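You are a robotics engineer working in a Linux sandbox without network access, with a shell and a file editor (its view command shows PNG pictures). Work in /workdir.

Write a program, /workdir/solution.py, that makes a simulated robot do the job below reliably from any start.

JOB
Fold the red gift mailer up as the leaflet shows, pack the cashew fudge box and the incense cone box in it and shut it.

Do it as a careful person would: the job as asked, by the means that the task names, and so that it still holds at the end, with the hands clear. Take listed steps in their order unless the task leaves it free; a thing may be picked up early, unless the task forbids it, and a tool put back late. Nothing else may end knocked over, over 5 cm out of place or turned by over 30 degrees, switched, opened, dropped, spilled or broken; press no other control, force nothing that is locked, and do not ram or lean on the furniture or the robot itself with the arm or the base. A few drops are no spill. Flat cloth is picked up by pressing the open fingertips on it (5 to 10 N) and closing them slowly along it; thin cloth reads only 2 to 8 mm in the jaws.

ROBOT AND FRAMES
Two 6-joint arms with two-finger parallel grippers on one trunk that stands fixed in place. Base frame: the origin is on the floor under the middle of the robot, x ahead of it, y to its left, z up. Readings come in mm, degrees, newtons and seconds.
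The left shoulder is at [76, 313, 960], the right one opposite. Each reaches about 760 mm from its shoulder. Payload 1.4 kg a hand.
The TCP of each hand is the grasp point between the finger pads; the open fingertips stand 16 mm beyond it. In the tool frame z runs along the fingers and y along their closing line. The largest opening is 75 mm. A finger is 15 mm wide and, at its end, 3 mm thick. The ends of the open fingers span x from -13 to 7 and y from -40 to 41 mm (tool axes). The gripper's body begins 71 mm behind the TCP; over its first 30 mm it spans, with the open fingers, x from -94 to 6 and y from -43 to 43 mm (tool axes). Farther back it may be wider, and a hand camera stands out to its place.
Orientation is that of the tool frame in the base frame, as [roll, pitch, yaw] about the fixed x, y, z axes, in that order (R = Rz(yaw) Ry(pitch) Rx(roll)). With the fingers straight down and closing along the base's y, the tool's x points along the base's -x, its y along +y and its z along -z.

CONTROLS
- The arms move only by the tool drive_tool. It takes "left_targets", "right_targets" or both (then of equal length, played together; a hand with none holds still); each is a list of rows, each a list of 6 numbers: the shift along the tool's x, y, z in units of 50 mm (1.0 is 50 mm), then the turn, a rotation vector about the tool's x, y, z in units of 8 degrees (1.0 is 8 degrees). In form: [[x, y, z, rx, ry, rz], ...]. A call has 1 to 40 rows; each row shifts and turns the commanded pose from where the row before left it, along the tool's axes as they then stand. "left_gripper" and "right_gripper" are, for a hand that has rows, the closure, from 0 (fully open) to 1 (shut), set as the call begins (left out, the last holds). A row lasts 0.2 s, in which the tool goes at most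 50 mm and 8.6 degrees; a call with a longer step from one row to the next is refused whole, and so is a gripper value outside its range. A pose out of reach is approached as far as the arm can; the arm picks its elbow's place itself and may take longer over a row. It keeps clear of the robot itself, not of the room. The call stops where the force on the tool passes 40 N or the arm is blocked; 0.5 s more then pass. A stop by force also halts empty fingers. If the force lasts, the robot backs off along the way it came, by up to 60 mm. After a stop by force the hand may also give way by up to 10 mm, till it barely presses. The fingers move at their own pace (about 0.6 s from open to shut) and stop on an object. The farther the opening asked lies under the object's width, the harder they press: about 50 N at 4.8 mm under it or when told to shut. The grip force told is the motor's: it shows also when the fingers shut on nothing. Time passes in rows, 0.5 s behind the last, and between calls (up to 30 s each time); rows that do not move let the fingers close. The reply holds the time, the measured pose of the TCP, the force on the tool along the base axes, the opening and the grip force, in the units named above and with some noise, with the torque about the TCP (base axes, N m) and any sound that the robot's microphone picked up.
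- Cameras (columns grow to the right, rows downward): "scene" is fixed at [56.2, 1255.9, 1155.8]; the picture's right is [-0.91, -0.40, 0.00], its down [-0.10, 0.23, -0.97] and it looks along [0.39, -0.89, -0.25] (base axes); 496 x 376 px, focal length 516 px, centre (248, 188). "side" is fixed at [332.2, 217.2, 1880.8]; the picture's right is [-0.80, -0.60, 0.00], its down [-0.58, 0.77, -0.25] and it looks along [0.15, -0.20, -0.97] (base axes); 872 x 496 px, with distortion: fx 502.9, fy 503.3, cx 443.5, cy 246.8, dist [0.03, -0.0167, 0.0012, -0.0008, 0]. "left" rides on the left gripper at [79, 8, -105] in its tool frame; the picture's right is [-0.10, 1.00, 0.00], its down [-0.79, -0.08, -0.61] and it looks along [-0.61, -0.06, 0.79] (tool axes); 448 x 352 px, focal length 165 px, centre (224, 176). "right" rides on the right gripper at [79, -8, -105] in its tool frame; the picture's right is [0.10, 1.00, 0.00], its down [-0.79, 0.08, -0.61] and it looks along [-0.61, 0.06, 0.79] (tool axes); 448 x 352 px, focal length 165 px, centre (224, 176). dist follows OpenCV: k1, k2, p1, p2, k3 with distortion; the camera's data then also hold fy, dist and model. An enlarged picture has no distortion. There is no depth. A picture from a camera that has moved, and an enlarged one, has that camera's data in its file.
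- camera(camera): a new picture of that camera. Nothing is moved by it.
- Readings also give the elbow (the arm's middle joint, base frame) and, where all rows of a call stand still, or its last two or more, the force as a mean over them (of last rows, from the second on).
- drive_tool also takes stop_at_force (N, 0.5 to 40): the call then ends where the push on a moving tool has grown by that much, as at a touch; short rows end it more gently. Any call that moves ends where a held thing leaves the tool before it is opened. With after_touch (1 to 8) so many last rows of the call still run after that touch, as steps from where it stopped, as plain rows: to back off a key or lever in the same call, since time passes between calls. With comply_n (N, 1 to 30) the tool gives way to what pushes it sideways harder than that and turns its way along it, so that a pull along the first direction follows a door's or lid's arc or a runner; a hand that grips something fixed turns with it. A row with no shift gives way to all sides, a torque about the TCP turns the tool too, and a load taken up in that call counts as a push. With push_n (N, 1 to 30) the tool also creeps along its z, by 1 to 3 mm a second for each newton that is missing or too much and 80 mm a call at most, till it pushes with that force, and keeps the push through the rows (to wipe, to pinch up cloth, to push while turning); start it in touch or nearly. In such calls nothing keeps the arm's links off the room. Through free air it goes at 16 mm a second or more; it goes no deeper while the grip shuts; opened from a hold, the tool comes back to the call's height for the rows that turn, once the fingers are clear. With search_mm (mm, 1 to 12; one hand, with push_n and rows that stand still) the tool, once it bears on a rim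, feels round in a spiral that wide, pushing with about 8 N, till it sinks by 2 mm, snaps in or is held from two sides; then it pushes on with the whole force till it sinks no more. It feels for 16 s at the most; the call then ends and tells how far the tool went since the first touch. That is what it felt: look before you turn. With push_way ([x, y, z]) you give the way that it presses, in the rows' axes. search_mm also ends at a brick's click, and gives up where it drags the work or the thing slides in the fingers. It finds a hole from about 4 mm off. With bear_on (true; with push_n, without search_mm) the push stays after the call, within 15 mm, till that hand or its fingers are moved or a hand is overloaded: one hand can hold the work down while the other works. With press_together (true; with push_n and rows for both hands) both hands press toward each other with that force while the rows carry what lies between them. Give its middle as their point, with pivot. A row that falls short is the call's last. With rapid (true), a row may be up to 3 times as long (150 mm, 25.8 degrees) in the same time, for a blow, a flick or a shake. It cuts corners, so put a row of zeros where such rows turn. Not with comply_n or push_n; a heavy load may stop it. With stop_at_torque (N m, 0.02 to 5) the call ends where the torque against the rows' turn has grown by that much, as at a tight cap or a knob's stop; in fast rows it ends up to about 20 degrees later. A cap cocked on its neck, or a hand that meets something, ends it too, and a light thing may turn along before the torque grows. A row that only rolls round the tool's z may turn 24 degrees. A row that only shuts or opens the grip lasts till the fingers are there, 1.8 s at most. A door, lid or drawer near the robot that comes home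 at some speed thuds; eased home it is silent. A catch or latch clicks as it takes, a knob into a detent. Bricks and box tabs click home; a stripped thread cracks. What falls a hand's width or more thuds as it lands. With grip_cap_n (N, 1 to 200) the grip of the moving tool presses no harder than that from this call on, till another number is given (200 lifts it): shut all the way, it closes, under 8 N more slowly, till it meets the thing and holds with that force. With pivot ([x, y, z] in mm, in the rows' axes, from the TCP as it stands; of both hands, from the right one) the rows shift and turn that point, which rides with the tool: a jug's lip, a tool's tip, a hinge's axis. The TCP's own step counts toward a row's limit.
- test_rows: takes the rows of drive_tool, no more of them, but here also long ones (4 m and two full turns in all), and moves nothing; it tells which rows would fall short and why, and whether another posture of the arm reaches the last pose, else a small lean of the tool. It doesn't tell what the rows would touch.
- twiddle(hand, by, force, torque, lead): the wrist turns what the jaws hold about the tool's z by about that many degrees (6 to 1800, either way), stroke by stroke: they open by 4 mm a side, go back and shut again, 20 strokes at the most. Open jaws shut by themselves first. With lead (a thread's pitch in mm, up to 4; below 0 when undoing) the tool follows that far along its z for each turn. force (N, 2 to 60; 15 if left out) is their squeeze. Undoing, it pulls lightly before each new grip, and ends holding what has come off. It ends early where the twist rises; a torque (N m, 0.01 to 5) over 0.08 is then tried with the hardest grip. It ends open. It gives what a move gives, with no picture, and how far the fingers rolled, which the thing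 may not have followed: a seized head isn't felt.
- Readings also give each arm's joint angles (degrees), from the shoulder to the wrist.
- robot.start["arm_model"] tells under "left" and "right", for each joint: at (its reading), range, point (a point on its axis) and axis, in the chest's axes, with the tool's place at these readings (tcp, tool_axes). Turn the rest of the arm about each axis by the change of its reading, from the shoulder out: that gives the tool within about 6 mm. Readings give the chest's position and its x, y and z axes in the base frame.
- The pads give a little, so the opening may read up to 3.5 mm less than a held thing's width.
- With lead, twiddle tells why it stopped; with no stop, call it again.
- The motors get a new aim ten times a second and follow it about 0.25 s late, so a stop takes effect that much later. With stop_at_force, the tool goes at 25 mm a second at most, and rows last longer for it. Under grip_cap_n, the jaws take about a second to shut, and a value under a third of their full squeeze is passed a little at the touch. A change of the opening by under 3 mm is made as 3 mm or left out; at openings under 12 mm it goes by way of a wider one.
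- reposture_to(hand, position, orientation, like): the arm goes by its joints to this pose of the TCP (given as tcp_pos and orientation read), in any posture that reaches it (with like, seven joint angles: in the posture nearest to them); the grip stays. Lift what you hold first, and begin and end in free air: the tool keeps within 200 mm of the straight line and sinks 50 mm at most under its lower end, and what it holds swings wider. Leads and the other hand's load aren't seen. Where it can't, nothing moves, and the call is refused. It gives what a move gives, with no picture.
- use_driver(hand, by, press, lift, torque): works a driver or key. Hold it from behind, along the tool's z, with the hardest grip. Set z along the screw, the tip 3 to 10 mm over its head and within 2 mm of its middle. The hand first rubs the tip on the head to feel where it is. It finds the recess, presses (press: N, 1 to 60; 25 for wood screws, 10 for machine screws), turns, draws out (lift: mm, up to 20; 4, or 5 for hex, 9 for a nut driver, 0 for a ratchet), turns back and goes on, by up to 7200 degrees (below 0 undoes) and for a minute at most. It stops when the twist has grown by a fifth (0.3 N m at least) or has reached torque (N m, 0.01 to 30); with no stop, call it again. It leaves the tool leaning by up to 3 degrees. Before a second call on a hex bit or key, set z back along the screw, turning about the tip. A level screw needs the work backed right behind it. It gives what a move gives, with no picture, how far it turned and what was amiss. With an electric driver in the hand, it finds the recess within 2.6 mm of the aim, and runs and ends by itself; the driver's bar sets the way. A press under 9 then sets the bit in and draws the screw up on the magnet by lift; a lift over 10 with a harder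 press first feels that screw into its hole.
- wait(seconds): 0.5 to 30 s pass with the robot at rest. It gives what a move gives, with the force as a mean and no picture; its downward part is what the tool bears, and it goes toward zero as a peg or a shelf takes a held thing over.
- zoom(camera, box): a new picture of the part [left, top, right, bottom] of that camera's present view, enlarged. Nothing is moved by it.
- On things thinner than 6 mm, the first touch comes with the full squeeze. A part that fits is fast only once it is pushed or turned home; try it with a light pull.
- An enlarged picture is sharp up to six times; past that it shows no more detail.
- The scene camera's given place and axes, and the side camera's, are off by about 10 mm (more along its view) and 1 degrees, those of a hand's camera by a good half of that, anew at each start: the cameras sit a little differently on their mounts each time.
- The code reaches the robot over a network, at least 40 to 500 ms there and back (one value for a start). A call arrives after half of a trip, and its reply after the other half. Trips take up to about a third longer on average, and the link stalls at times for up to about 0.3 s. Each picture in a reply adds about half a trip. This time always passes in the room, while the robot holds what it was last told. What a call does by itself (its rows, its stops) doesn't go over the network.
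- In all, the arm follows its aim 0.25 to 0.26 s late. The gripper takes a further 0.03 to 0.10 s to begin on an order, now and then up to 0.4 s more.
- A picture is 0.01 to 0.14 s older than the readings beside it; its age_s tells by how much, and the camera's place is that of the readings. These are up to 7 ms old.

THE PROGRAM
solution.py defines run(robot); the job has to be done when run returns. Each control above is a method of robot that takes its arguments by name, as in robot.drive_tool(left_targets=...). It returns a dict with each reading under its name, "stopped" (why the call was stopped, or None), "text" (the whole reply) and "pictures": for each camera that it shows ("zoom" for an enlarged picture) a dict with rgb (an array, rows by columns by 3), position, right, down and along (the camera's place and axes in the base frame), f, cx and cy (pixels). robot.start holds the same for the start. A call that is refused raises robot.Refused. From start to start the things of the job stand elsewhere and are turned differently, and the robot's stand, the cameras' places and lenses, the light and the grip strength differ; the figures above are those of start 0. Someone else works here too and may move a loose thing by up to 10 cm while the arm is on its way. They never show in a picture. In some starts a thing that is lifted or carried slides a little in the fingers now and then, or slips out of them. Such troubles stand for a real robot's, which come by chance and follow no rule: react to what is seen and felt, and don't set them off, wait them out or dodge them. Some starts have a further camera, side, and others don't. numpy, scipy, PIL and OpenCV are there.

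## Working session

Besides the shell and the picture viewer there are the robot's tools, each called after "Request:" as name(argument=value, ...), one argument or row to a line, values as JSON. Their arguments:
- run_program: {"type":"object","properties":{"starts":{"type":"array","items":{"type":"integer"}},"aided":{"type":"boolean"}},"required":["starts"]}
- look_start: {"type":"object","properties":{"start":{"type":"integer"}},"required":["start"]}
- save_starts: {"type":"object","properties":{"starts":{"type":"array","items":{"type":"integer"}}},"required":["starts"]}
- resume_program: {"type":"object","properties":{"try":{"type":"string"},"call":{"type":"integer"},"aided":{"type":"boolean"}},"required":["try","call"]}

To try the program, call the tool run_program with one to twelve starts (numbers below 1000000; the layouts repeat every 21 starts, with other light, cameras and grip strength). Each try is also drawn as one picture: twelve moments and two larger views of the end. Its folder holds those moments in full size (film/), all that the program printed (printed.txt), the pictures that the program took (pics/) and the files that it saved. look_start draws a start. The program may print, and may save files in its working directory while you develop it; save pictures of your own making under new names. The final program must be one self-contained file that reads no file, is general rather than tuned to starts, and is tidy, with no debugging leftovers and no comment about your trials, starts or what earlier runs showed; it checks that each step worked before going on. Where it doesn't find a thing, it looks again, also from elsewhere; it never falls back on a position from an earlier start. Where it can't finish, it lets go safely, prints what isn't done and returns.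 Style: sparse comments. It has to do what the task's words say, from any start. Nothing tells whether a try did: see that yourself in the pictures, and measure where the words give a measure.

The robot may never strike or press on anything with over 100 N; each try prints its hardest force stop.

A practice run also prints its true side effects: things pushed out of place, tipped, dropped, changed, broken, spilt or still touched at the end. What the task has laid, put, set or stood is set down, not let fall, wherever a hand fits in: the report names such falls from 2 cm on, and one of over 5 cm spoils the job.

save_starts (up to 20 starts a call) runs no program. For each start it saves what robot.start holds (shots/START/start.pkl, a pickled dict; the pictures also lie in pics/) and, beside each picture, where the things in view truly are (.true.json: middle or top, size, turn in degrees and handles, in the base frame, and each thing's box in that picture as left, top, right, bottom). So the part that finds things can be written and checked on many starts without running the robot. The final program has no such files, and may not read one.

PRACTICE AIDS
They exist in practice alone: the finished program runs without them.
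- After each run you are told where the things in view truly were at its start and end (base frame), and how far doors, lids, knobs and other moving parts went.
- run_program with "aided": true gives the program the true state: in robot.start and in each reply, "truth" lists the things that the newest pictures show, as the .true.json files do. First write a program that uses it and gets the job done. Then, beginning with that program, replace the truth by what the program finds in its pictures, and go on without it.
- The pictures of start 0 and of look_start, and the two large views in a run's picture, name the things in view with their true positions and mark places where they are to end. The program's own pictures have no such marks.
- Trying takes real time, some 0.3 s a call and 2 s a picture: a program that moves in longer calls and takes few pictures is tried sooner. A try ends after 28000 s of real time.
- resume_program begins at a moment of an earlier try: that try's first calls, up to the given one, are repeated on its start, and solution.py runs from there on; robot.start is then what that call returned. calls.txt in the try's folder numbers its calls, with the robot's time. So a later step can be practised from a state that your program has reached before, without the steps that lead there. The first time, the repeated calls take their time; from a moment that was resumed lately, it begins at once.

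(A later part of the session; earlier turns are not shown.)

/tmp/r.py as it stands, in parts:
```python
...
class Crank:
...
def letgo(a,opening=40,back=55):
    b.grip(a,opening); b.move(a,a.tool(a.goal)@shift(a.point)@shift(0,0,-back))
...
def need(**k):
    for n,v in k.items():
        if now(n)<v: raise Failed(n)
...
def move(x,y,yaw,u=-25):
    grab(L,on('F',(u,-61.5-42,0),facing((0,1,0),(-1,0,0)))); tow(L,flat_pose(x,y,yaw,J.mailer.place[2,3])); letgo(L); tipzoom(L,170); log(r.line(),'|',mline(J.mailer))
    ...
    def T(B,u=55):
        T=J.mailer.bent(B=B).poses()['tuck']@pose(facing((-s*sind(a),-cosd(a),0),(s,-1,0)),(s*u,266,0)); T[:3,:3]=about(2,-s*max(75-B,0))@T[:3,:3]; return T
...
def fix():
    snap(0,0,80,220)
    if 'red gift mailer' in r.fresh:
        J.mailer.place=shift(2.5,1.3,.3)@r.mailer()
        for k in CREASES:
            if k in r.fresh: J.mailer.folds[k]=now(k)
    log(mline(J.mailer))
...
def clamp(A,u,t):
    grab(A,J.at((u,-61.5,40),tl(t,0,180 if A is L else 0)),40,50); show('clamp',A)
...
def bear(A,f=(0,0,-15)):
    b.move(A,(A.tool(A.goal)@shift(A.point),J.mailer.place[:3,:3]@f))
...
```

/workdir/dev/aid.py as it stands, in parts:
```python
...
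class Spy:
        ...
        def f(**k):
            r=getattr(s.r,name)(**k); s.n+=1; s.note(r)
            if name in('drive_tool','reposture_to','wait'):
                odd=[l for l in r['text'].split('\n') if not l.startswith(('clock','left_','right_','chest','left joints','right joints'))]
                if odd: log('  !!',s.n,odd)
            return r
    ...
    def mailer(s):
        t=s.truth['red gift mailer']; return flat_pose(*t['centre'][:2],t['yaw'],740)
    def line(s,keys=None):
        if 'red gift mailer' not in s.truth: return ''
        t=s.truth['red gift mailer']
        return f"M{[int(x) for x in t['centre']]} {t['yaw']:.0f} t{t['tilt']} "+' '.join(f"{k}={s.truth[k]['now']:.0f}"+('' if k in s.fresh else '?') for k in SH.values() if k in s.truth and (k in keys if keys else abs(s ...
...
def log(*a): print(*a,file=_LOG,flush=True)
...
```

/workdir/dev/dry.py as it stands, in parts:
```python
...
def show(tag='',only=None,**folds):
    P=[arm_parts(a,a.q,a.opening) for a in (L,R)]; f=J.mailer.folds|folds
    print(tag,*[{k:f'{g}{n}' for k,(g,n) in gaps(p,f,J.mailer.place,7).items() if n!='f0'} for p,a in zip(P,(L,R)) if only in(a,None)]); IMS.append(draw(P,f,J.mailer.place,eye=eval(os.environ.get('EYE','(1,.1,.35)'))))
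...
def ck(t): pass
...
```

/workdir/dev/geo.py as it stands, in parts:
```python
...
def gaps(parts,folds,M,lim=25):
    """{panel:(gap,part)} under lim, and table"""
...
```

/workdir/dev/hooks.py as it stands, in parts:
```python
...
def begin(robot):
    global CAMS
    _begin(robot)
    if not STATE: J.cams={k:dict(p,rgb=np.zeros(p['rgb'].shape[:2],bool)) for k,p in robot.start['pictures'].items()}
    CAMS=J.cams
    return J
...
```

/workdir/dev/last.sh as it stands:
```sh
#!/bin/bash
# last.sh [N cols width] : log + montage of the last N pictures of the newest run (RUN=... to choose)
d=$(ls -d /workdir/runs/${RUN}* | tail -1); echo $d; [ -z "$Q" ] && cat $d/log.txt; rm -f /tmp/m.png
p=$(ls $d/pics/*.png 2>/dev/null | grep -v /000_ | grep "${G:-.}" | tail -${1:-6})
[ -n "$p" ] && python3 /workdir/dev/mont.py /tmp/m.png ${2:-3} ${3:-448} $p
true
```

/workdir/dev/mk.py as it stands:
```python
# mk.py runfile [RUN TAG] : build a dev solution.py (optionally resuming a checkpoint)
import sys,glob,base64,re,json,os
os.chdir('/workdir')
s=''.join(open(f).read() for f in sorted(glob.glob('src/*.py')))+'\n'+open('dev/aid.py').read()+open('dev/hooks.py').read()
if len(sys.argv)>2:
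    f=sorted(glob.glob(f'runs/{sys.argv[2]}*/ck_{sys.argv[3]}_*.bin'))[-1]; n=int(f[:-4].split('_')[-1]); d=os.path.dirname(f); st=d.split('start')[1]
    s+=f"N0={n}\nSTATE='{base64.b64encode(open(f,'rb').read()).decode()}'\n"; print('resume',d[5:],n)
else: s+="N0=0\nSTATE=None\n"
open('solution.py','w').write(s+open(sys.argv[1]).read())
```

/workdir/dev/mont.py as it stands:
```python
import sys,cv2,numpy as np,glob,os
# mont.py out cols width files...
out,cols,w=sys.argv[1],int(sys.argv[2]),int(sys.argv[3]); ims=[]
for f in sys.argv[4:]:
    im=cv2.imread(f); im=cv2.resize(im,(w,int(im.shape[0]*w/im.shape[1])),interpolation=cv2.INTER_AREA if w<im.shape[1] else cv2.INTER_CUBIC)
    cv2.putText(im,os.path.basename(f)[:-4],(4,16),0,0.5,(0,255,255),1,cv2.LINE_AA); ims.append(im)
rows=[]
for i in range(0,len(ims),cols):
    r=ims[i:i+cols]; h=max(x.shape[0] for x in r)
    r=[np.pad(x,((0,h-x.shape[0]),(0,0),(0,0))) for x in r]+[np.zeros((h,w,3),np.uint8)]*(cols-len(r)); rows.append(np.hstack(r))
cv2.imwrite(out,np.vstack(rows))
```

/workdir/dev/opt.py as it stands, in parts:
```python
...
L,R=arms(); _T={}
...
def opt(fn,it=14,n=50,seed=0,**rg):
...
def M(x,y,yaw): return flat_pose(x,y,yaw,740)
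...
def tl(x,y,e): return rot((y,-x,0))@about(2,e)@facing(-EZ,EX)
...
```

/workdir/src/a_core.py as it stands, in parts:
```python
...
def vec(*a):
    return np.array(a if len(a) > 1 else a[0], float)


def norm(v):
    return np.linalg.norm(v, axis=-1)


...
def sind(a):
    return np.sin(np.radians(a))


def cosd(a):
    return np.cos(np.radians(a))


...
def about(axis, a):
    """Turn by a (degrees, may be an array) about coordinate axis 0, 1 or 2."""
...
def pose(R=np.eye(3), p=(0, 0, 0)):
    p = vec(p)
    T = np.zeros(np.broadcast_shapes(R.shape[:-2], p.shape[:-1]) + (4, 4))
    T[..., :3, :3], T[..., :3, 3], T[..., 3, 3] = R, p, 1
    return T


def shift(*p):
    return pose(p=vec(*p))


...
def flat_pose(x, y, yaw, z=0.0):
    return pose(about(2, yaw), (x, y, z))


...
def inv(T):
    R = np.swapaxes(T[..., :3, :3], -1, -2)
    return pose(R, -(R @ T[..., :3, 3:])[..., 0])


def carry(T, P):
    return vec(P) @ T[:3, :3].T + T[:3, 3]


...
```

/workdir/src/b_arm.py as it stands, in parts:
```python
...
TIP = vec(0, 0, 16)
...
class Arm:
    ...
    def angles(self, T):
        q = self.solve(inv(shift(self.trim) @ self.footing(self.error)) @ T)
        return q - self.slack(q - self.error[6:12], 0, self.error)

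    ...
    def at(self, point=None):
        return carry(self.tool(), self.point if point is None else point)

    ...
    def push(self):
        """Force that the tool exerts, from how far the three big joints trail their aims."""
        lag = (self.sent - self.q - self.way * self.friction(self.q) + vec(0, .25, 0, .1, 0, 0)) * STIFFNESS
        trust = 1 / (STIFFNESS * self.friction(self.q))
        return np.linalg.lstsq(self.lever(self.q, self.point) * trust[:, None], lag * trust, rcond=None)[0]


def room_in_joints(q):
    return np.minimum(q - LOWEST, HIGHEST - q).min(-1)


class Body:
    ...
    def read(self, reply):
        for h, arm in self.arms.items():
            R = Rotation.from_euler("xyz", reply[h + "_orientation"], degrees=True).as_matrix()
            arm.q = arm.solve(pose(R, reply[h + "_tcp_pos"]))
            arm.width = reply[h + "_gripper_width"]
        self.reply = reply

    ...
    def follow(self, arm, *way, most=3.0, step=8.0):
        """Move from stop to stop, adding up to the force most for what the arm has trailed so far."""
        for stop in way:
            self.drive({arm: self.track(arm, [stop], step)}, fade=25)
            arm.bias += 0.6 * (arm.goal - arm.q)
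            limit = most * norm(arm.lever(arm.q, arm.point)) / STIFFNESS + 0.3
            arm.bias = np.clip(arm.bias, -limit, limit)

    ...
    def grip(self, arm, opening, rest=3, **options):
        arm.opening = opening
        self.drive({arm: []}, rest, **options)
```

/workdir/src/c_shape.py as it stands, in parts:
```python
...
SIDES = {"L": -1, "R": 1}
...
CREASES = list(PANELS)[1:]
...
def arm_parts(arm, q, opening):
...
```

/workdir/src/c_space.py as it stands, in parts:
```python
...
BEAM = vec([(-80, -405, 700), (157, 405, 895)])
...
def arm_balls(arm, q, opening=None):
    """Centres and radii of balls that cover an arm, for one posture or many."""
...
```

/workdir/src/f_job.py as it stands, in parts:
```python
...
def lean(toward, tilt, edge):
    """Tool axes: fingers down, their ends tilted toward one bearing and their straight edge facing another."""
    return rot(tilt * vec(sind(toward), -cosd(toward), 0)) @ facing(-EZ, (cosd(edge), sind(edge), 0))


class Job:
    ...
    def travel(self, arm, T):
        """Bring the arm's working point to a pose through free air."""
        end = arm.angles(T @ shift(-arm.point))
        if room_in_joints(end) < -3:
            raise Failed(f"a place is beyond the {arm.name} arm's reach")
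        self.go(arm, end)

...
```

View /tmp/m.png

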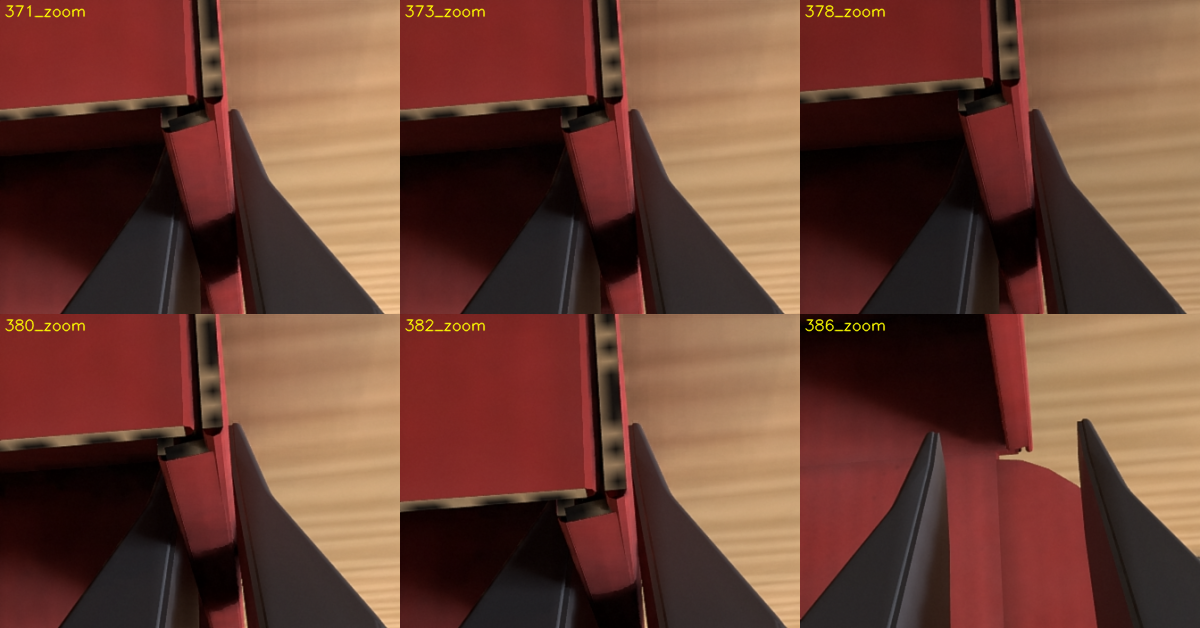

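```bash
cd /workdir
cat >> dev/y1.py <<'E'
def rollW(n,v=-8):
    s=SIDES[n]; return lambda d,z,t=0,f=(0,0):J.at((s*(103.2-d),v,z),about(1,s*t)@lean(90,26,-90),(-s*f[0],0,f[1]))
def rollrep(A,n,tag,z=1):
    s=SIDES[n]; keys=['F','B']+[k+n for k in('outer','top','inner','earF','earB')]
    if z: r.zoom(camera=A.name,box=[94,130,354,334])
    p=carry(inv(J.mailer.place),A.at()); F=J.mailer.place[:3,:3].T@A.push(); log(r.n,tag,'%.0f,%.0f,%.0f'%(103.2-s*p[0],p[1],p[2]),(F*(-s,1,1)).round(),A.width,b.reply[A.name+'_gripper_force'],r.line(keys) if z else '')
def rollA(A,n):
    s=SIDES[n]; A.opening=56; A.point=vec(0,s*28,16); W=rollW(n); t0=12*(s>0)
    J.travel(A,W(-140,110,25)[0]); b.move(A,W(-128,64,28),W(-99,60,28),W(-76,82,28,(.3,.3)),W(-44,100,24,(.6,0)),W(-8,105,18,(1,-.5)),step=9); show('90',A,**{'outer'+n:90}); rollrep(A,n,'o90')
    for w in (W(10,104,14,(2.2,-2)),W(24,98,8+t0/2,(2.8,-3.5)),W(35,88,4+t0,(2,-4)),W(41,76,t0,(1,-4)),W(42,65,t0,(0,-4))): b.follow(A,w,most=5,step=5); rollrep(A,n,'over',0)
    rollrep(A,n,'over'); show('over',A,**{'outer'+n:90,'top'+n:50,'inner'+n:45}); ck('over'+n); need(**{'outer'+n:80})
def rollB(A,n):
    s=SIDES[n]; W=rollW(n); t0=12*(s>0)
    for ph in (115,135,150,162):
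        d=8+35*sind(ph); A.opening=d+3; A.point=vec(0,s*A.opening/2,16); b.move(A,W(d,68+35*cosd(ph),t0*sind(ph),(0,-4*sind(ph))),rest=1,step=5); rollrep(A,n,ph,0)
    W=rollW(n,-2); b.heard=''; A.point=TIP
    for z in (19,35,19,35):
        A.opening=28; b.move(A,W(5,z),step=8,rest=1); b.grip(A,8,5); rollrep(A,n,'shut'); show('shut',A,**{'outer'+n:90,'top'+n:90,'inner'+n:90})
        b.move(A,W(3.5,z-8,0,(0,-11)),step=3,rest=1); rollrep(A,n,'down'); b.move(A,W(3.5,z-4))
        if b.heard.count('click')>1: break
    b.grip(A,36); b.move(A,W(3.5,110)); J.mailer.folds|={k+n:90 for k in('outer','top','inner','earF','earB')}; rollrep(A,n,'free')
E
cat dev/y1.py > /tmp/r.py; cat >> /tmp/r.py <<'E'
def run(robot):
    begin(robot); rollB(L,'L'); ck('L')
    bear(R,(0,0,0)); letgo(R); fix(); J.travel(R,J.at((230,-8,170),about(1,25)@lean(90,26,-90))); clamp(L,-55,15); bear(L); ck('preR')
    rollA(R,'R'); rollB(R,'R'); bear(L,(0,0,0)); letgo(L); fix(); ck('R')
E
python3 dev/mk.py /tmp/r.py 061 overL; python3 dev/dry.py
```

```text
resume 061_start28 252
shut {'innerL': '1f2', 'topL': '-2f2', 'outerL': '-2f2'}
shut {'topL': '-2f1', 'innerL': '1f1', 'outerL': '-2f1'}
shut {'innerL': '1f2', 'topL': '-2f2', 'outerL': '-2f2'}
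shut {'topL': '-2f1', 'innerL': '1f1', 'outerL': '-2f1'}
clamp {}
90 {}
over {}
shut {'outerR': '-3f1', 'innerR': '1f2', 'topR': '-3f1'}
shut {'topR': '-3f1', 'innerR': '1f1'}
shut {'outerR': '-3f1', 'innerR': '1f2', 'topR': '-3f1'}
shut {'topR': '-3f1', 'innerR': '1f1'}
dry ok
```

Request:
resume_program(
  try="061_start28",
  call=252,
  aided=true,
)

```text
start 28: the program ran to its end; ended at 618 s after 55 calls; force stops 0; side effects: none; picture: runs/071_start28/film.png
truly, at the start (base frame, mm): red gift mailer middle [498.0, 224.0, 741.0], turned -60.0 degrees; cashew fudge box middle [391.0, -28.0, 753.0], turned 169.0 degrees; red gift mailer inside top [502.0, 226.0, 743.0], turned -60.0 degrees; incense cone box middle [376.0, -120.0, 752.0], turned 174.0 degrees; red gift mailer left front ear middle [355.0, 288.0, 741.0], turned to -0.0 degrees (shut 90.0, open 0.0); red gift mailer front wall middle [418.0, 177.0, 741.0], turned to 0.0 degrees (shut 90.0, open 0.0); red gift mailer left outer wall middle [431.0, 341.0, 741.0], turned to 0.0 degrees (shut 90.0, open 0.0); red gift mailer left wall top middle [413.0, 371.0, 741.0], turned to 0.0 degrees (shut 90.0, open 0.0); red gift mailer left inner wall middle [396.0, 400.0, 741.0], turned to 0.0 degrees (shut 90.0, open 0.0); red gift mailer left back ear middle [514.0, 380.0, 741.0], turned to 0.0 degrees (shut 90.0, open 0.0); red gift mailer right front ear middle [483.0, 67.0, 741.0], turned to -0.0 degrees (shut 90.0, open 0.0); red gift mailer back wall middle [579.0, 270.0, 741.0], turned to -0.0 degrees (shut 90.0, open 0.0); red gift mailer right outer wall middle [566.0, 107.0, 741.0], turned to 0.0 degrees (shut 90.0, open 0.0); red gift mailer right wall top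 middle [583.0, 77.0, 741.0], turned to 0.0 degrees (shut 90.0, open 0.0); gold gift tray middle [384.0, -72.0, 746.0], turned 171.0 degrees; red gift mailer left lid wing middle [601.0, 416.0, 741.0], turned to 0.0 degrees (shut 90.0, open 0.0)
truly, at the end (base frame, mm): red gift mailer middle [414.0, 204.0, 741.0], turned -91.0 degrees; cashew fudge box middle [391.0, -28.0, 753.0], turned 169.0 degrees; red gift mailer inside top [418.0, 204.0, 743.0], turned -91.0 degrees; incense cone box middle [376.0, -120.0, 752.0], turned 174.0 degrees; red gift mailer right wall top middle [412.0, 103.0, 805.0], turned to 80.4 degrees (shut 90.0, open 0.0); red gift mailer right front ear middle [378.0, 104.0, 772.0], turned to 89.5 degrees (shut 90.0, open 0.0); red gift mailer right inner wall middle [412.0, 107.0, 775.0], turned to 98.9 degrees (shut 90.0, open 0.0); red gift mailer right lid wing middle [474.0, 87.0, 865.0], turned to 1.1 degrees (shut 90.0, open 0.0); red gift mailer right outer wall middle [412.0, 100.0, 773.0], turned to 89.6 degrees (shut 90.0, open 0.0); red gift mailer left wall top middle [415.0, 304.0, 805.0], turned to 80.8 degrees (shut 90.0, open 0.0); red gift mailer right back ear middle [447.0, 103.0, 772.0], turned to 89.5 degrees (shut 90.0, open 0.0); red gift mailer left front ear middle [381.0, 304.0, 772.0], turned to 89.5 degrees (shut 90.0, open 0.0); red gift mailer left inner wall middle [415.0, 300.0, 775.0], turned to 98.5 degrees (shut 90.0, open 0.0); red gift mailer left outer wall middle [415.0, 307.0, 773.0], turned to 89.6 degrees (shut 90.0, open 0.0); red gift mailer left lid wing middle [477.0, 318.0, 865.0], turned to 1.4 degrees (shut 90.0, open 0.0); red gift mailer front wall middle [352.0, 205.0, 773.0], turned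 to 89.3 degrees (shut 90.0, open 0.0)
truly, parts that move: red gift mailer left front ear turns from 90 (shut) to 0 (open) degrees: -0 at the start, -0 to 90.2 on the way, 89.5 at the end; red gift mailer front wall turns from 90 (shut) to 0 (open) degrees: 0 at the start, 0 to 89.8 on the way, 89.3 at the end; red gift mailer left outer wall turns from 90 (shut) to 0 (open) degrees: 0 at the start, 0 to 90.4 on the way, 89.6 at the end; red gift mailer left wall top turns from 90 (shut) to 0 (open) degrees: 0 at the start, 0 to 99.1 on the way, 80.8 at the end; red gift mailer left inner wall turns from 90 (shut) to 0 (open) degrees: 0 at the start, 0 to 109.6 on the way, 98.5 at the end; red gift mailer left back ear turns from 90 (shut) to 0 (open) degrees: 0 at the start, 0 to 94.2 on the way, 89.5 at the end; red gift mailer right front ear turns from 90 (shut) to 0 (open) degrees: -0 at the start, -0 to 90 on the way, 89.5 at the end; red gift mailer back wall turns from 90 (shut) to 0 (open) degrees: -0 at the start, -0 to 88.1 on the way, 88.1 at the end
```

```bash
cd /workdir; G=zoom dev/last.sh 6 3 400
```

```text
/workdir/runs/071_start28
253 115 38,-11,54 [ 1.  1. -5.] 42.5 0.0 
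254 135 32,-9,46 [ 1.  1. -5.] 35.9 1.3 
255 150 25,-8,41 [ 1.  2. -6.] 28.1 1.3 
256 162 18,-7,39 [ 1.  1. -5.] 22.9 1.7 
259 shut 3,-0,24 [ 1.  1. -4.] 8.9 18.1 M[403, 203, 741] -92 t0 F=90 B=86 earFL=90 earBL=90 outerL=90 topL=70 innerL=110
  !! 260 ['heard: click, click']
261 down 3,-2,20 [  0.   4. -21.] 9.2 18.6 M[403, 203, 741] -92 t0 F=90 B=87 earFL=90 earBL=90 outerL=90 topL=81 innerL=100
265 free 3,-2,114 [ 0.  1. -2.] 35.9 0.0 M[403, 203, 742] -92 t0 F=90 B=88? earFL=90 earBL=90 outerL=90 topL=81 innerL=98
== ck L 265 55s
269 snap F=90 wingL=1 earFL=90 earFR=86 earBL=90 earBR=90 outerL=90 outerR=40 topL=81 topR=1 innerL=98
[405.5 204.3 740.3] -92.0 F=90 B=84 earFL=90 earBL=90 outerL=90 topL=81 innerL=98 earFR=86 earBR=90 outerR=40
273 grab 2.6
== ck preR 274 86s
277 o90 -5,-7,109 [ 0. -0. -1.] 55.5 0.0 M[403, 203, 742] -92 t0 F=90 B=88? earFR=89 earBR=90 outerR=87 topR=3 innerR=3
278 over 12,-9,105 [ 1. -0. -1.] 55.5 0.0 
279 over 25,-9,96 [ 2. -1. -2.] 55.5 0.0 
280 over 34,-10,85 [ 1. -0. -3.] 55.5 0.0 
281 over 38,-9,71 [ 0. -0. -2.] 55.5 0.4 
282 over 37,-9,61 [-0. -0. -2.] 55.5 0.9 
283 over 37,-9,61 [-0. -0. -2.] 55.5 0.9 M[403, 203, 742] -92 t0 F=90 B=88? earFR=90 earBR=90 outerR=90 topR=93 innerR=11
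== ck overR 283 126s
284 115 36,-8,55 [ 1.  0. -4.] 42.5 0.0 
285 135 32,-8,51 [ 1.  1. -4.] 35.9 1.3 
286 150 25,-7,47 [ 1.  1. -5.] 27.0 2.8 
  !! 287 ['stopped in row 2 (right hand): the held thing left the tool; the commanded pose is now the measured one']
288 162 20,-7,43 [ 1.  1. -4.] 20.7 2.9 
291 shut 7,-1,28 [ 1.  1. -4.] 8.9 22.2 M[404, 206, 742] -91 t0 F=89 B=88? earFR=90 earBR=90 outerR=90 topR=77 innerR=103
293 down 5,-1,25 [  1.   2. -16.] 8.9 22.6 M[404, 206, 742] -91 t0 F=89 B=88? earFR=90 earBR=90 outerR=90 topR=78 innerR=102
  !! 296 ['heard: click, click']
297 shut 5,-4,33 [-0.  0. -0.] 8.9 33.0 M[404, 204, 742] -91 t0 F=89 B=88? earFR=90 earBR=90 outerR=90 topR=80 innerR=100
299 down 4,-4,28 [  0.   1. -13.] 8.9 32.5 M[404, 206, 742] -91 t0 F=89 B=88? earFR=90 earBR=90 outerR=90 topR=80 innerR=100
303 free 4,-1,106 [-0. -1.  1.] 35.9 0.0 M[404, 205, 742] -91 t0 F=89 B=88? earFR=90 earBR=90 outerR=90 topR=80 innerR=99
307 snap F=89 wingL=1 wingR=1 earFL=90 earFR=90 earBR=90 outerL=90 outerR=90 topL=81 topR=80 innerL=98 innerR=99
[416.5 205.3 740.3] -91.0 F=89 B=84 earFL=90 earBL=90 outerL=90 topL=81 innerL=98 earFR=90 earBR=90 outerR=90 topR=80 innerR=99
== ck R 307 213s
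```

View /tmp/m.png

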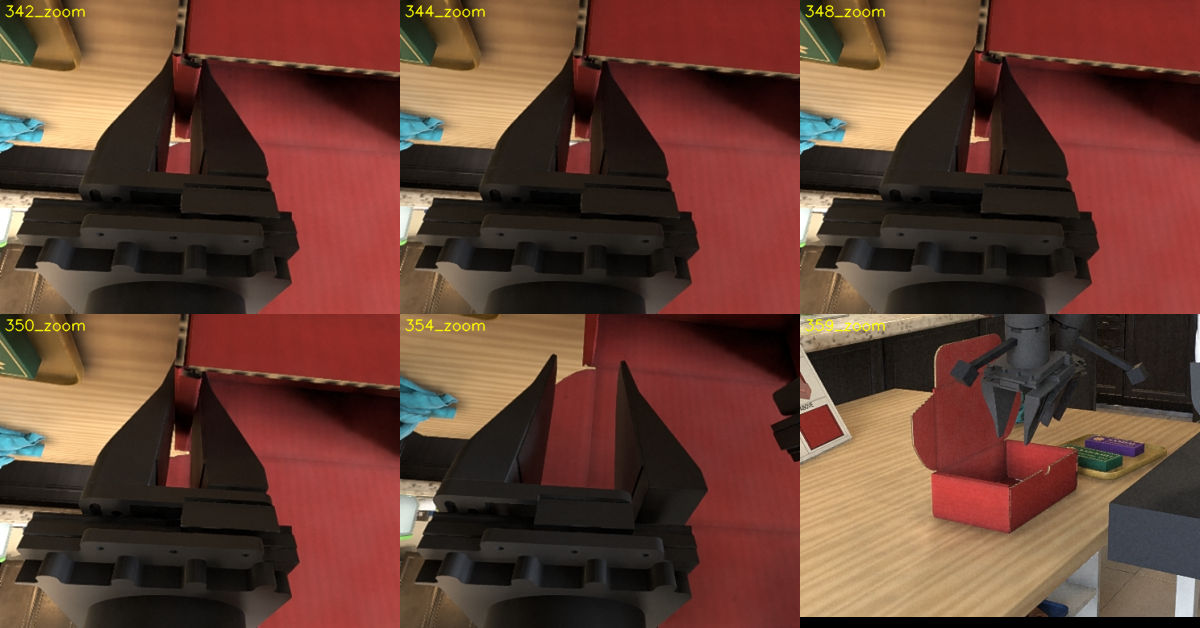

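```bash
cd /workdir; ls runs | head -5; ls runs/001*/pics runs/002*/pics | head -40
```

```text
002_start0
003_start4
005_start0
006_start1002
007_start14
runs/002_start0/pics:
000_left.json
000_left.png
000_right.json
000_right.png
000_scene.json
000_scene.png
000_side.json
000_side.png
001_zoom.json
001_zoom.png
002_zoom.json
002_zoom.png
003_zoom.json
003_zoom.png
004_zoom.json
004_zoom.png
005_zoom.json
005_zoom.pngls: cannot access 'runs/001*/pics': No such file or directory
```

```bash
cd /workdir; python3 dev/mont.py /tmp/m.png 5 240 runs/002_start0/pics/00[1-5]_zoom.png $(ls runs/003*/pics/*zoom.png | head -5)
```

```text
(no output)
```

View /tmp/m.png

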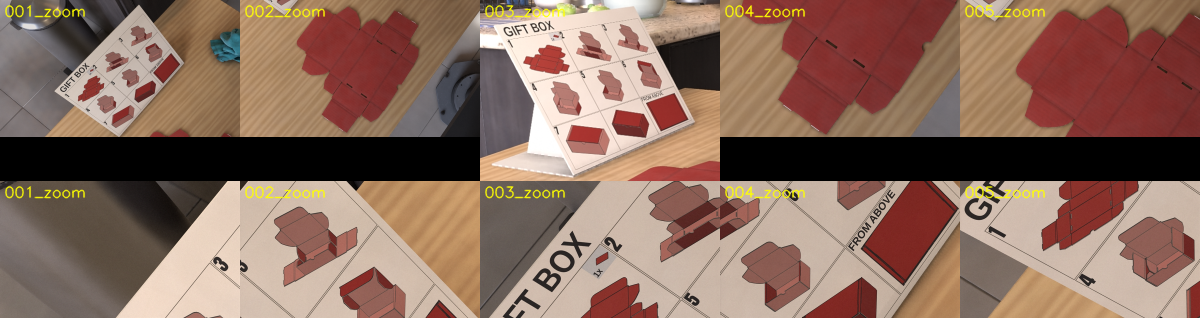

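```bash
cd /workdir; ls runs/003*/pics/*zoom.png | wc -l; python3 dev/mont.py /tmp/m.png 2 600 runs/003*/pics/002_zoom.png runs/002_start0/pics/003_zoom.png
```

```text
10
```

View /tmp/m.png

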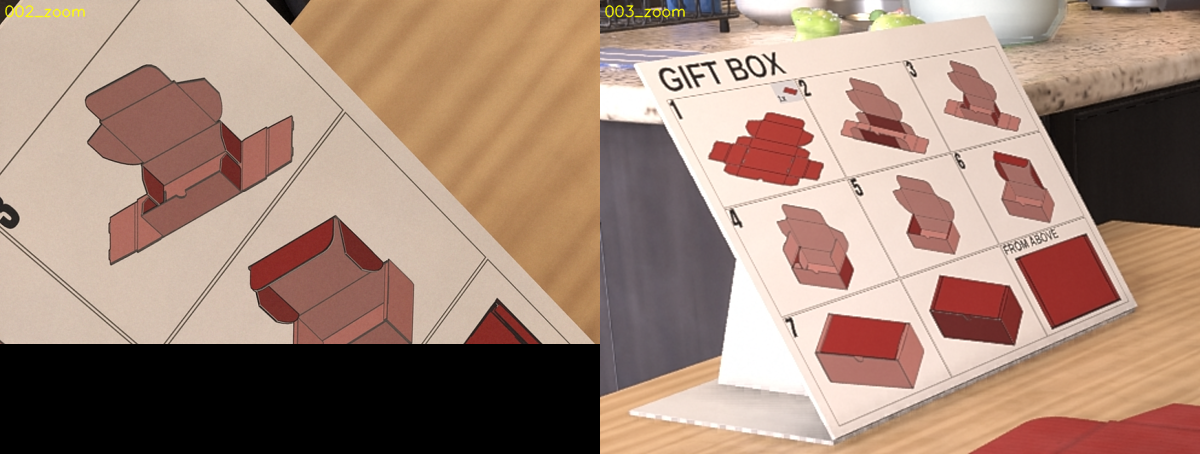

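```bash
cd /workdir; python3 - <<'E'
import json,glob
seen=set()
for f in sorted(glob.glob('shots/0/pics/*.true.json')):
    d=json.load(open(f)); d=d if isinstance(d,list) else d.get('things',d)
    for t in d:
        if t['name'] not in seen and (not t['name'].startswith('red gift mailer ') or 'inside' in t['name'] or 'tuck' in t['name'] or t['name'].endswith(' lid')):
            seen.add(t['name']); print(t)
E
cat dev/opt.py
```

```text
{'name': 'red gift mailer', 'centre': [498.0, 226.0, 741.0], 'size': [206.0, 123.0, 3.0], 'yaw': -86.0, 'tilt': 0, 'foot_top_z': [740.0, 743.0], 'box': [61, 168, 149, 213]}
{'name': 'cashew fudge box', 'centre': [460.0, -269.0, 753.0], 'size': [115.0, 52.0, 18.0], 'yaw': -88.0, 'tilt': 0, 'foot_top_z': [744.0, 762.0]}
{'name': 'red gift mailer inside', 'top': [502.0, 226.0, 743.0], 'size': [162.0, 96.0], 'yaw': -86.0}
{'name': 'incense cone box', 'centre': [553.0, -263.0, 752.0], 'size': [100.0, 40.0, 17.0], 'yaw': -83.0, 'tilt': 0, 'foot_top_z': [744.0, 761.0]}
{'name': 'gold gift tray', 'centre': [505.0, -266.0, 746.0], 'size': [170.0, 200.0, 13.0], 'yaw': -86.0, 'tilt': 0, 'foot_top_z': [740.0, 753.0], 'box': [0, 220, 8, 230]}
# offline tuning of poses: opt(fn, name=(lo,hi),...) ; fn(**p) -> (place, [ (folds, [(arm,point,Q,opening,force[,toolpoint])...]) ...])
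import glob
exec(''.join(open(f).read() for f in sorted(glob.glob('/workdir/src/*.py')))); exec(open('/workdir/dev/geo.py').read())
L,R=arms(); _T={}
def tree(f):
    k=tuple(sorted(f.items()))
    if k not in _T: _T[k]=cKDTree(Mailer(np.eye(4),f).dots())
    return _T[k]
TRAYS=np.array([(x,y,762) for x in range(270,560,10) for y in range(-200,40,10) if y<25-(x-316)*.16])
_tray=cKDTree(TRAYS)
def margins(place,scenes):
    out={}; I=inv(place)
    for i,(f,hs) in enumerate(scenes):
        B=[]
        for a,p,Q,o,F,*pt in hs:
            pt=vec(pt[0]) if pt else TIP; q=a.angles(place@pose(Q,p)@shift(-pt)); n=f'{i}{a.name[0]}'
            lag=a.lever(q,pt)@(place[:3,:3]@vec(F))/STIFFNESS
            m=np.minimum(q-LOWEST-(0,0,10,0,0,0),HIGHEST-q); m=np.minimum(m,np.minimum(q+lag-LOWEST,HIGHEST-q-lag)+4); out[n+'J%d'%(m.argmin()+1)]=m.min()-7; out[n+'lag']=2*(15-abs(lag).max())
            P,r=arm_balls(a,q,o); B.append((P,r)); need=np.interp(r,(3.5,5,6,10,14),(-30,-14,-6,2,8))
            c=tree(f).query(carry(I,P))[0]-1.5-r-need; out[n+'card%g'%r[c.argmin()]]=c.min()
            out[n+'table']=(P[:,2]-740-r-need).min(); out[n+'beam']=(norm(P-np.clip(P,*BEAM))-r).min()-18; out[n+'tray']=(_tray.query(P)[0]-r).min()-6
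        if len(B)>1: out[f'{i}gap']=(norm(B[0][0][:,None]-B[1][0])-B[0][1][:,None]-B[1][1]).min()-30
    return out
def opt(fn,it=14,n=50,seed=0,**rg):
    ks=list(rg); lo,hi=vec([rg[k] if np.ndim(rg[k]) else (rg[k],)*2 for k in ks]).T; rng=np.random.default_rng(seed)
    def sc(x):
        m=vec(list(margins(*fn(**dict(zip(ks,x)))).values())); return m.min()-3*np.log(np.exp(-(m-m.min())/3).sum())
    X=rng.uniform(lo,hi,(3*n,len(ks))); S=vec([sc(x) for x in X])
    for i in range(it):
        o=np.argsort(-S)[:n//3]; X,S=X[o],S[o]; Y=np.clip(X[rng.integers(0,5,n)]+.8*(X[rng.integers(0,len(X),n)]-X[rng.integers(0,len(X),n)])+rng.normal(size=(n,len(ks)))*(hi-lo)*.02,lo,hi)
        X=np.r_[X,Y]; S=np.r_[S,[sc(y) for y in Y]]
    x=X[S.argmax()].round(); m=margins(*fn(**dict(zip(ks,x)))); print(' '.join(f'{k}={v:.0f}' for k,v in zip(ks,x)),'|',' '.join(f'{k}:{m[k]:.0f}' for k in sorted(m,key=m.get)[:6]),flush=True)
def M(x,y,yaw): return flat_pose(x,y,yaw,740)
def scan(place,a,p,f,o=0,F=(0,0,0),pt=TIP,others=(),edges=range(-180,180,15),tmax=55,slackc=(-30,-3,-1,4,8)):
    """margin over (tilt_u, tilt_v, edge) grid"""
    G=vec([(x,y,e) for x in range(-tmax,tmax+1,5) for y in range(-tmax,tmax+1,5) if np.hypot(x,y)<=tmax for e in edges])
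    Q=rot(np.c_[G[:,1],-G[:,0],0*G[:,0]])@about(2,G[:,2])@facing(-EZ,EX)
    q=a.angles(place@pose(Q,p)@shift(-vec(pt))); m=np.minimum(q-LOWEST-(0,0,10,0,0,0),HIGHEST-q).min(-1)-7; k=m>-15; G,q,m=G[k],q[k],m[k]
    P,r=arm_balls(a,q,o); need=np.interp(r,(3.5,5,6,10,14),slackc)
    ms=[m,(tree(f).query(carry(inv(place),P),distance_upper_bound=75)[0]-1.5-r-need).min(-1),(P[...,2]-740-r-need).min(-1),(norm(P-np.clip(P,*BEAM))-r).min(-1)-18]
    for O,ro in others: ms.append(np.min([(norm(P-c)-r-x).min(-1) for c,x in zip(O,ro)],0)-30)
    return G,np.min(ms,0)
def tl(x,y,e): return rot((y,-x,0))@about(2,e)@facing(-EZ,EX)
def chain_best(scans,w=.004,cap=3):
    tot=0*scans[0][1]; back=[]; G0=None
    for G,m in scans:
        k=np.argsort(-m)[:700]; G,m=G[k],m[k]; c=np.maximum(cap-m,0)**2+.001*(G[:,0]**2+G[:,1]**2)
        if G0 is None: tot=c; back.append((G,m,None))
        else: D=tot[None]+w*(wrap(G[:,None]-G0[None])**2).sum(-1); back.append((G,m,D.argmin(1))); tot=D.min(1)+c
        G0=G
    i=tot.argmin(); out=[]
    for G,m,bk in back[::-1]:
        out.append('(%d,%d,%d):%.0f'%(*G[i],m[i])); i=bk[i] if bk is not None else 0
    return ' '.join(out[::-1])
```

```bash
cd /workdir; python3 - <<'E'
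import json,glob,numpy as np
lay={}
for s in sorted(map(int,[p.split('/')[1] for p in glob.glob('shots/*')])):
    T={}
    for f in sorted(glob.glob(f'shots/{s}/pics/*.true.json')):
        d=json.load(open(f)); d=d if isinstance(d,list) else d.get('things',d)
        for t in d: T[t['name']]=t
    lay.setdefault(s%21,(s,T))
for k,(s,T) in sorted(lay.items()):
    o=[]
    for n in('cashew fudge box','incense cone box','gold gift tray','red gift mailer'):
        t=T.get(n)
        if t:
            x,y=t['centre'][:2]; o.append('(%d,%d,%d)'%(x,y,t['yaw'])+(' r%d a%d'%(np.hypot(x-60,y+300),(t['yaw']-np.degrees(np.arctan2(y+300,x-60))+90)%180-90) if 'box' in n else ''))
    print(k,s,*o)
E
```

```text
0 0 (460,-269,-88) r401 a87 (553,-263,-83) r494 a-87 (505,-266,-86) (498,226,-86)
1 1 (582,-180,-15) r535 a-27 (602,-90,-10) r581 a-31 (571,233,50)
2 2 (402,-98,-134) r397 a15 (471,-160,-129) r434 a32 (435,-128,-132) (480,270,43)
3 3 (421,-309,-107) r361 a74 (510,-334,-102) r451 a82 (464,-321,-105) (487,167,-61)
4 4 (380,-206,1) r333 a-15 (376,-113,6) r367 a-24 (378,-161,3) (405,277,-39)
5 5 (452,-223,-21) r399 a-32 (483,-135,-16) r454 a-37 (467,-180,-19) (469,141,-56)
6 6 (463,-158,135) r427 a-64 (400,-227,140) r347 a-52 (387,230,-92)
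7 7 (391,-28,169) r428 a-50 (376,-120,174) r363 a-35 (498,224,-60)
8 8 (326,-264,-93) r268 a79 (419,-266,-88) r360 a86 (371,-265,-91) (449,131,-61)
9 9 (334,-117,-99) r329 a47 (427,-128,-94) r405 a60 (415,355,-148)
10 10 (454,-196,78) r407 a63 (362,-180,83) r324 a61 (410,-188,80) (501,197,-133)
11 11 (333,-386,-77) r286 a-59 (423,-362,-72) r368 a-62 (377,-374,-75) (390,39,-13)
12 12 (441,-264,52) r382 a46 (365,-209,57) r318 a40 (404,-237,54) (490,243,-59)
13 13 (458,-155,61) r423 a40 (376,-112,66) r367 a35 (362,336,-56)
14 14 (389,-85,72) r393 a38 (300,-59,77) r340 a31 (346,-72,74) (395,202,0)
15 15 (378,-343,-124) r320 a63 (456,-393,-119) r406 a74 (416,-367,-122) (409,59,-99)
16 16 (342,-142,-123) r323 a27 (421,-190,-118) r377 a45 (459,224,-81)
17 17 (409,-124,-176) r390 a-22 (418,-217,-171) r367 a-4 (481,208,26)
18 18 (348,-270,-88) r289 a86 (440,-263,-83) r381 a-88 (392,-267,-86) (437,127,-124)
19 19 (426,-187,12) r383 a-5 (404,-97,17) r399 a-13 (457,232,-95)
```

```bash
cd /workdir; cat > /tmp/s.py <<'E'
exec(open('/workdir/dev/opt.py').read())
f={k:90 for k in CREASES}|dict(lid=0,tuck=0,wingL=0,wingR=0,B=88)
def mm(place,a,p,Q,o):
    q=a.angles(place@pose(Q,p)@shift(-TIP)); P=arm_parts(a,q,o); g=gaps(P,f,place,40); g.pop('base',0); k=min(g,key=lambda k:g[k][0]) if g else 0
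    return '%3d%-9s j%-3d'%(g[k][0],k+g[k][1],room_in_joints(q))
for pl in((400,202,-92),(380,202,-110),(370,202,-124)):
  print(pl)
  for nm,v,o,gs in(('fudge',24,58,(10,15,20)),('inc',-27,46,(-12,-7))):
    for g in gs: print(nm,g,*[mm(M(*pl),R,(0,v,9+o/2*abs(sind(g))),about(0,g)@tl(-be,0,0),o) for be in(0,10,20,30,40)])
E
python3 /tmp/s.py
```

```text
(400, 202, -92)Traceback (most recent call last):
  File "/tmp/s.py", line 9, in <module>
    for g in gs: print(nm,g,*[mm(M(*pl),R,(0,v,9+o/2*abs(sind(g))),about(0,g)@tl(-be,0,0),o) for be in(0,10,20,30,40)])
                              ~~^^^^^^^^^^^^^^^^^^^^^^^^^^^^^^^^^^^^^^^^^^^^^^^^^^^^^^^^^^^^
  File "/tmp/s.py", line 5, in mm
    return '%3d%-9s j%-3d'%(g[k][0],k+g[k][1],room_in_joints(q))
                            ~^^^
KeyError: 0
```

```bash
cd /workdir; cat dev/geo.py
```

```text
from scipy.spatial import ConvexHull
import pickle
np.set_printoptions(precision=1, suppress=True, linewidth=220)
def arms():
    st=pickle.load(open('/workdir/shots/0/start.pkl','rb'))
    class X: start=st
    return list(Body(X).arms.values())
def _dots():
    D={}
    for k,(_,_,_,o) in PANELS.items():
        e=np.concatenate([np.linspace(a,b,int(norm(b-a)/2)+2)[:-1] for a,b in zip(o,np.roll(o,-1,0))])
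        g=[(x,y,0) for x in np.arange(o[:,0].min()+2,o[:,0].max(),4) for y in np.arange(o[:,1].min()+2,o[:,1].max(),4) if cv2.pointPolygonTest(np.float32(o[:,:2]),(x,y),False)>0]
        D[k]=np.r_[e,vec(g)]
    return D
DOTS=_dots()
PN=['f0','f1','f2','f3']*2+['plate','lump','stalk','cam','motor','j5','link4','j4','fore','upper']
def gaps(parts,folds,M,lim=25):
    """{panel:(gap,part)} under lim, and table"""
    Ps=panel_poses(folds,M); out={}
    W={k:carry(Ps[k],d) for k,d in DOTS.items()}
    for n,p in zip(PN,parts):
        t=p[:,2].min()-M[2,3]
        if t<out.get('table',(lim,))[0]: out['table']=(round(t),n)
        lo,hi=p.min(0)-lim,p.max(0)+lim; E=None
        for k,w in W.items():
            w=w[((w>lo)&(w<hi)).all(1)]
            if not len(w): continue
            if E is None: E=np.unique(ConvexHull(p).equations.round(4),axis=0)
            g=(w@E[:,:3].T+E[:,3]).max(1).min()-1.5
            if g<out.get(k,(lim,))[0]: out[k]=(round(g),n)
    return out
_DIRS=unit(np.random.default_rng(0).normal(size=(1500,3)))
def apart(A,B):
    a=np.array([(p@_DIRS.T).min(0) for p in A]); b=np.array([(p@_DIRS.T).max(0) for p in B])
    g=(a[:,None]-b[None]).max(2); i,j=np.unravel_index(g.argmin(),g.shape); return round(g.min()),PN[i],PN[j]
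def draw(partsets,folds,M,eye=(1,.6,.8),size=400,span=620,centre=None):
    R=facing(-vec(eye),np.cross(-vec(eye),(0,0,1)) if abs(eye[2])<50 else (0,-1,0)); c=M[:3,3]+(0,0,90) if centre is None else centre
    im=np.full((size,size,3),235,'u1'); zb=np.full((size,size),1e9); yy,xx=np.mgrid[:size,:size]
    def face(p,col):
        d=(p-c)@R*size/span; d[:,:2]+=size/2; n=unit(np.cross(d,np.roll(d,-1,0)).sum(0))
        if abs(n[2])<.02: n[2]=.02
        m=np.zeros((size,size),'u1'); cv2.fillPoly(m,[np.int32(d[:,:2]*8)],1,shift=3)
        if len(p)>3: cv2.polylines(m,[np.int32(d[:,:2]*8)],True,2,shift=3)
        I=np.nonzero(m); z=np.clip(d[0,2]-((xx[I]-d[0,0])*n[0]+(yy[I]-d[0,1])*n[1])/n[2],d[:,2].min(),d[:,2].max()); ok=z<zb[I]; I=(I[0][ok],I[1][ok])
        zb[I]=z[ok]; im[I]=vec(col)*(.45+.55*abs(n@unit((.4,.5,.8))))*np.where(m[I]==2,.4,1)[:,None]
    Ps=panel_poses(folds,M)
    for k,v in PANELS.items(): face(carry(Ps[k],v[3]),(70,70,240))
    for parts,col in zip(partsets,((220,160,90),(110,200,110))):
        for p in parts:
            for s in ConvexHull(p).simplices: face(p[s],col)
    return im
def sheet(ims,cols=4,f='/tmp/m.png'):
    ims=ims+[0*ims[0]]*(-len(ims)%cols); cv2.imwrite(f,np.vstack([np.hstack(ims[i:i+cols]) for i in range(0,len(ims),cols)]))
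from scipy.spatial import cKDTree
def leans(toward,tilt,edge):
    G=np.array(np.meshgrid(toward,tilt,edge,indexing='ij')).reshape(3,-1).T
    return G,np.array([lean(*g) for g in G])
def rate(arm,T,opening,dots,others=(),skip=0,table=740):
    """per tool pose: joint room, card gap, arm gap, beam gap, table gap. skip: ignore finger balls with radius<=skip"""
    q=arm.angles(T); P,rad=arm_balls(arm,q,opening); k=rad>skip
    card=(cKDTree(dots).query(P[...,k,:],distance_upper_bound=90)[0].clip(0,90)-rad[k]-1.5).min(-1)
    gap=np.full(card.shape,99.)
    for O,ro in others:
        for o,r_ in zip(O,ro): gap=np.minimum(gap,(norm(P-o)-rad-r_).min(-1))
    return np.stack([room_in_joints(q),card,gap,(norm(P-np.clip(P,*BEAM))-rad).min(-1),(P[...,2]-rad-table)[...,rad>8].min(-1)],-1)
def top(G,S,need=(12,15,35,25,15),n=5):
    sc=(S-need).min(-1)
    for i in np.argsort(-sc)[:n]: print(G[i],S[i].round(),'score %.0f'%sc[i])
```

```bash
cd /workdir; sed -i "s/g.pop('base',0); k=min(g,key=lambda k:g\[k\]\[0\]) if g else 0/g.pop('base',0); g.pop('table',0); g=g or {'-':(40,'')}; k=min(g,key=lambda k:g[k][0])/" /tmp/s.py; sed -i 's/for pl in((400,202,-92),(380,202,-110),(370,202,-124))/for pl in((400,202,-92),(380,160,-105),(370,160,-124))/' /tmp/s.py; python3 /tmp/s.py
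```

```text
(400, 202, -92)
fudge 10  40-         j-94  40-         j-59  -4lidf2     j-27  -3lidf3     j16   -4lidf3     j39 
fudge 15  40-         j-85  11tuckf0    j-50  -1lidf0     j-18   2lidf2     j26    0lidf2     j44 
fudge 20  40-         j-76   0tuckf0    j-41   5Bf0       j-3    4Bf0       j33    4Bf0       j49 
inc -12  40-         j-116  40-         j-82  28tuckf3    j-48  -8tuckj5    j-17 -15tuckj5    j28 
inc -7  40-         j-106  40-         j-71  21tuckf2    j-38  -5tuckj5    j3    -4Ff3       j35 
(380, 160, -105)
fudge 10  20tuckf0    j-60  -3lidf2     j-24  -2lidf2     j24   -3lidf3     j47   -4lidf3     j60 
fudge 15   5tuckf0    j-55   1lidf0     j-19   3lidf2     j29    2lidf2     j51    0lidf2     j61 
fudge 20   4tuckf0    j-50   4Bf0       j-14   5Bf0       j34    4Bf0       j54    4Bf0       j62 
inc -12  40-         j-73  17tuckf2    j-38  -9tuckj5    j10   -6tuckj5    j41   -3tuckj5    j58 
inc -7  40-         j-67  21lidf2     j-31  -2Ff2       j18   -4Ff2       j44   -4Ff3       j60 
(370, 160, -124)
fudge 10  17tuckf0    j-63   1lidf2     j-26  -2lidf2     j25   -3lidf3     j50   -4lidf3     j62 
fudge 15  21tuckf0    j-64   6lidf2     j-26   3lidf2     j25    2lidf2     j50    0lidf2     j61 
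fudge 20  26tuckf0    j-65   9lidf0     j-27   5Bf0       j24    4Bf0       j49    4Bf0       j61 
inc -12  40-         j-63  18tuckf2    j-25   3Ff2       j26    1Ff2       j50   -2Ff2       j61 
inc -7  40-         j-63  15Ff0       j-25  -2Ff2       j26   -4Ff2       j50   -4Ff3       j61 
```

```bash
cd /workdir; cat > /tmp/s.py <<'E'
exec(open('/workdir/dev/opt.py').read())
import json
lay={}
for s in sorted(map(int,[p.split('/')[-1] for p in glob.glob('/workdir/shots/*')])):
    T={}
    for f in sorted(glob.glob(f'/workdir/shots/{s}/pics/*.true.json')):
        d=json.load(open(f)); d=d if isinstance(d,list) else d.get('things',d)
        for t in d: T[t['name']]=t
    lay.setdefault(s%21,(s,T))
for k,(s,T) in sorted(lay.items()):
    o=[]
    for n in('cashew fudge box','incense cone box'):
        t=T[n]; row=[]
        for be in(20,25,30,35):
            best=-99
            for fl in(0,180):
                q=R.angles(np.array([flat_pose(*t['centre'][:2],t['yaw']+fl,744)@pose(tl(-be,0,0),(-4,0,z))@shift(-TIP) for z in(8,50)])); P,r=arm_balls(R,q,75)
                best=max(best,min(room_in_joints(q).min(),(norm(P-np.clip(P,*BEAM))-r).min()-15))
            row.append(int(best))
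        o.append(row)
    if min(map(min,o))<15: print(k,*o)
E
python3 /tmp/s.py
```

```text
1 [28, 40, 49, 57] [-23, 1, 22, 35]
18 [24, 21, 17, 13] [22, 20, 17, 14]
```

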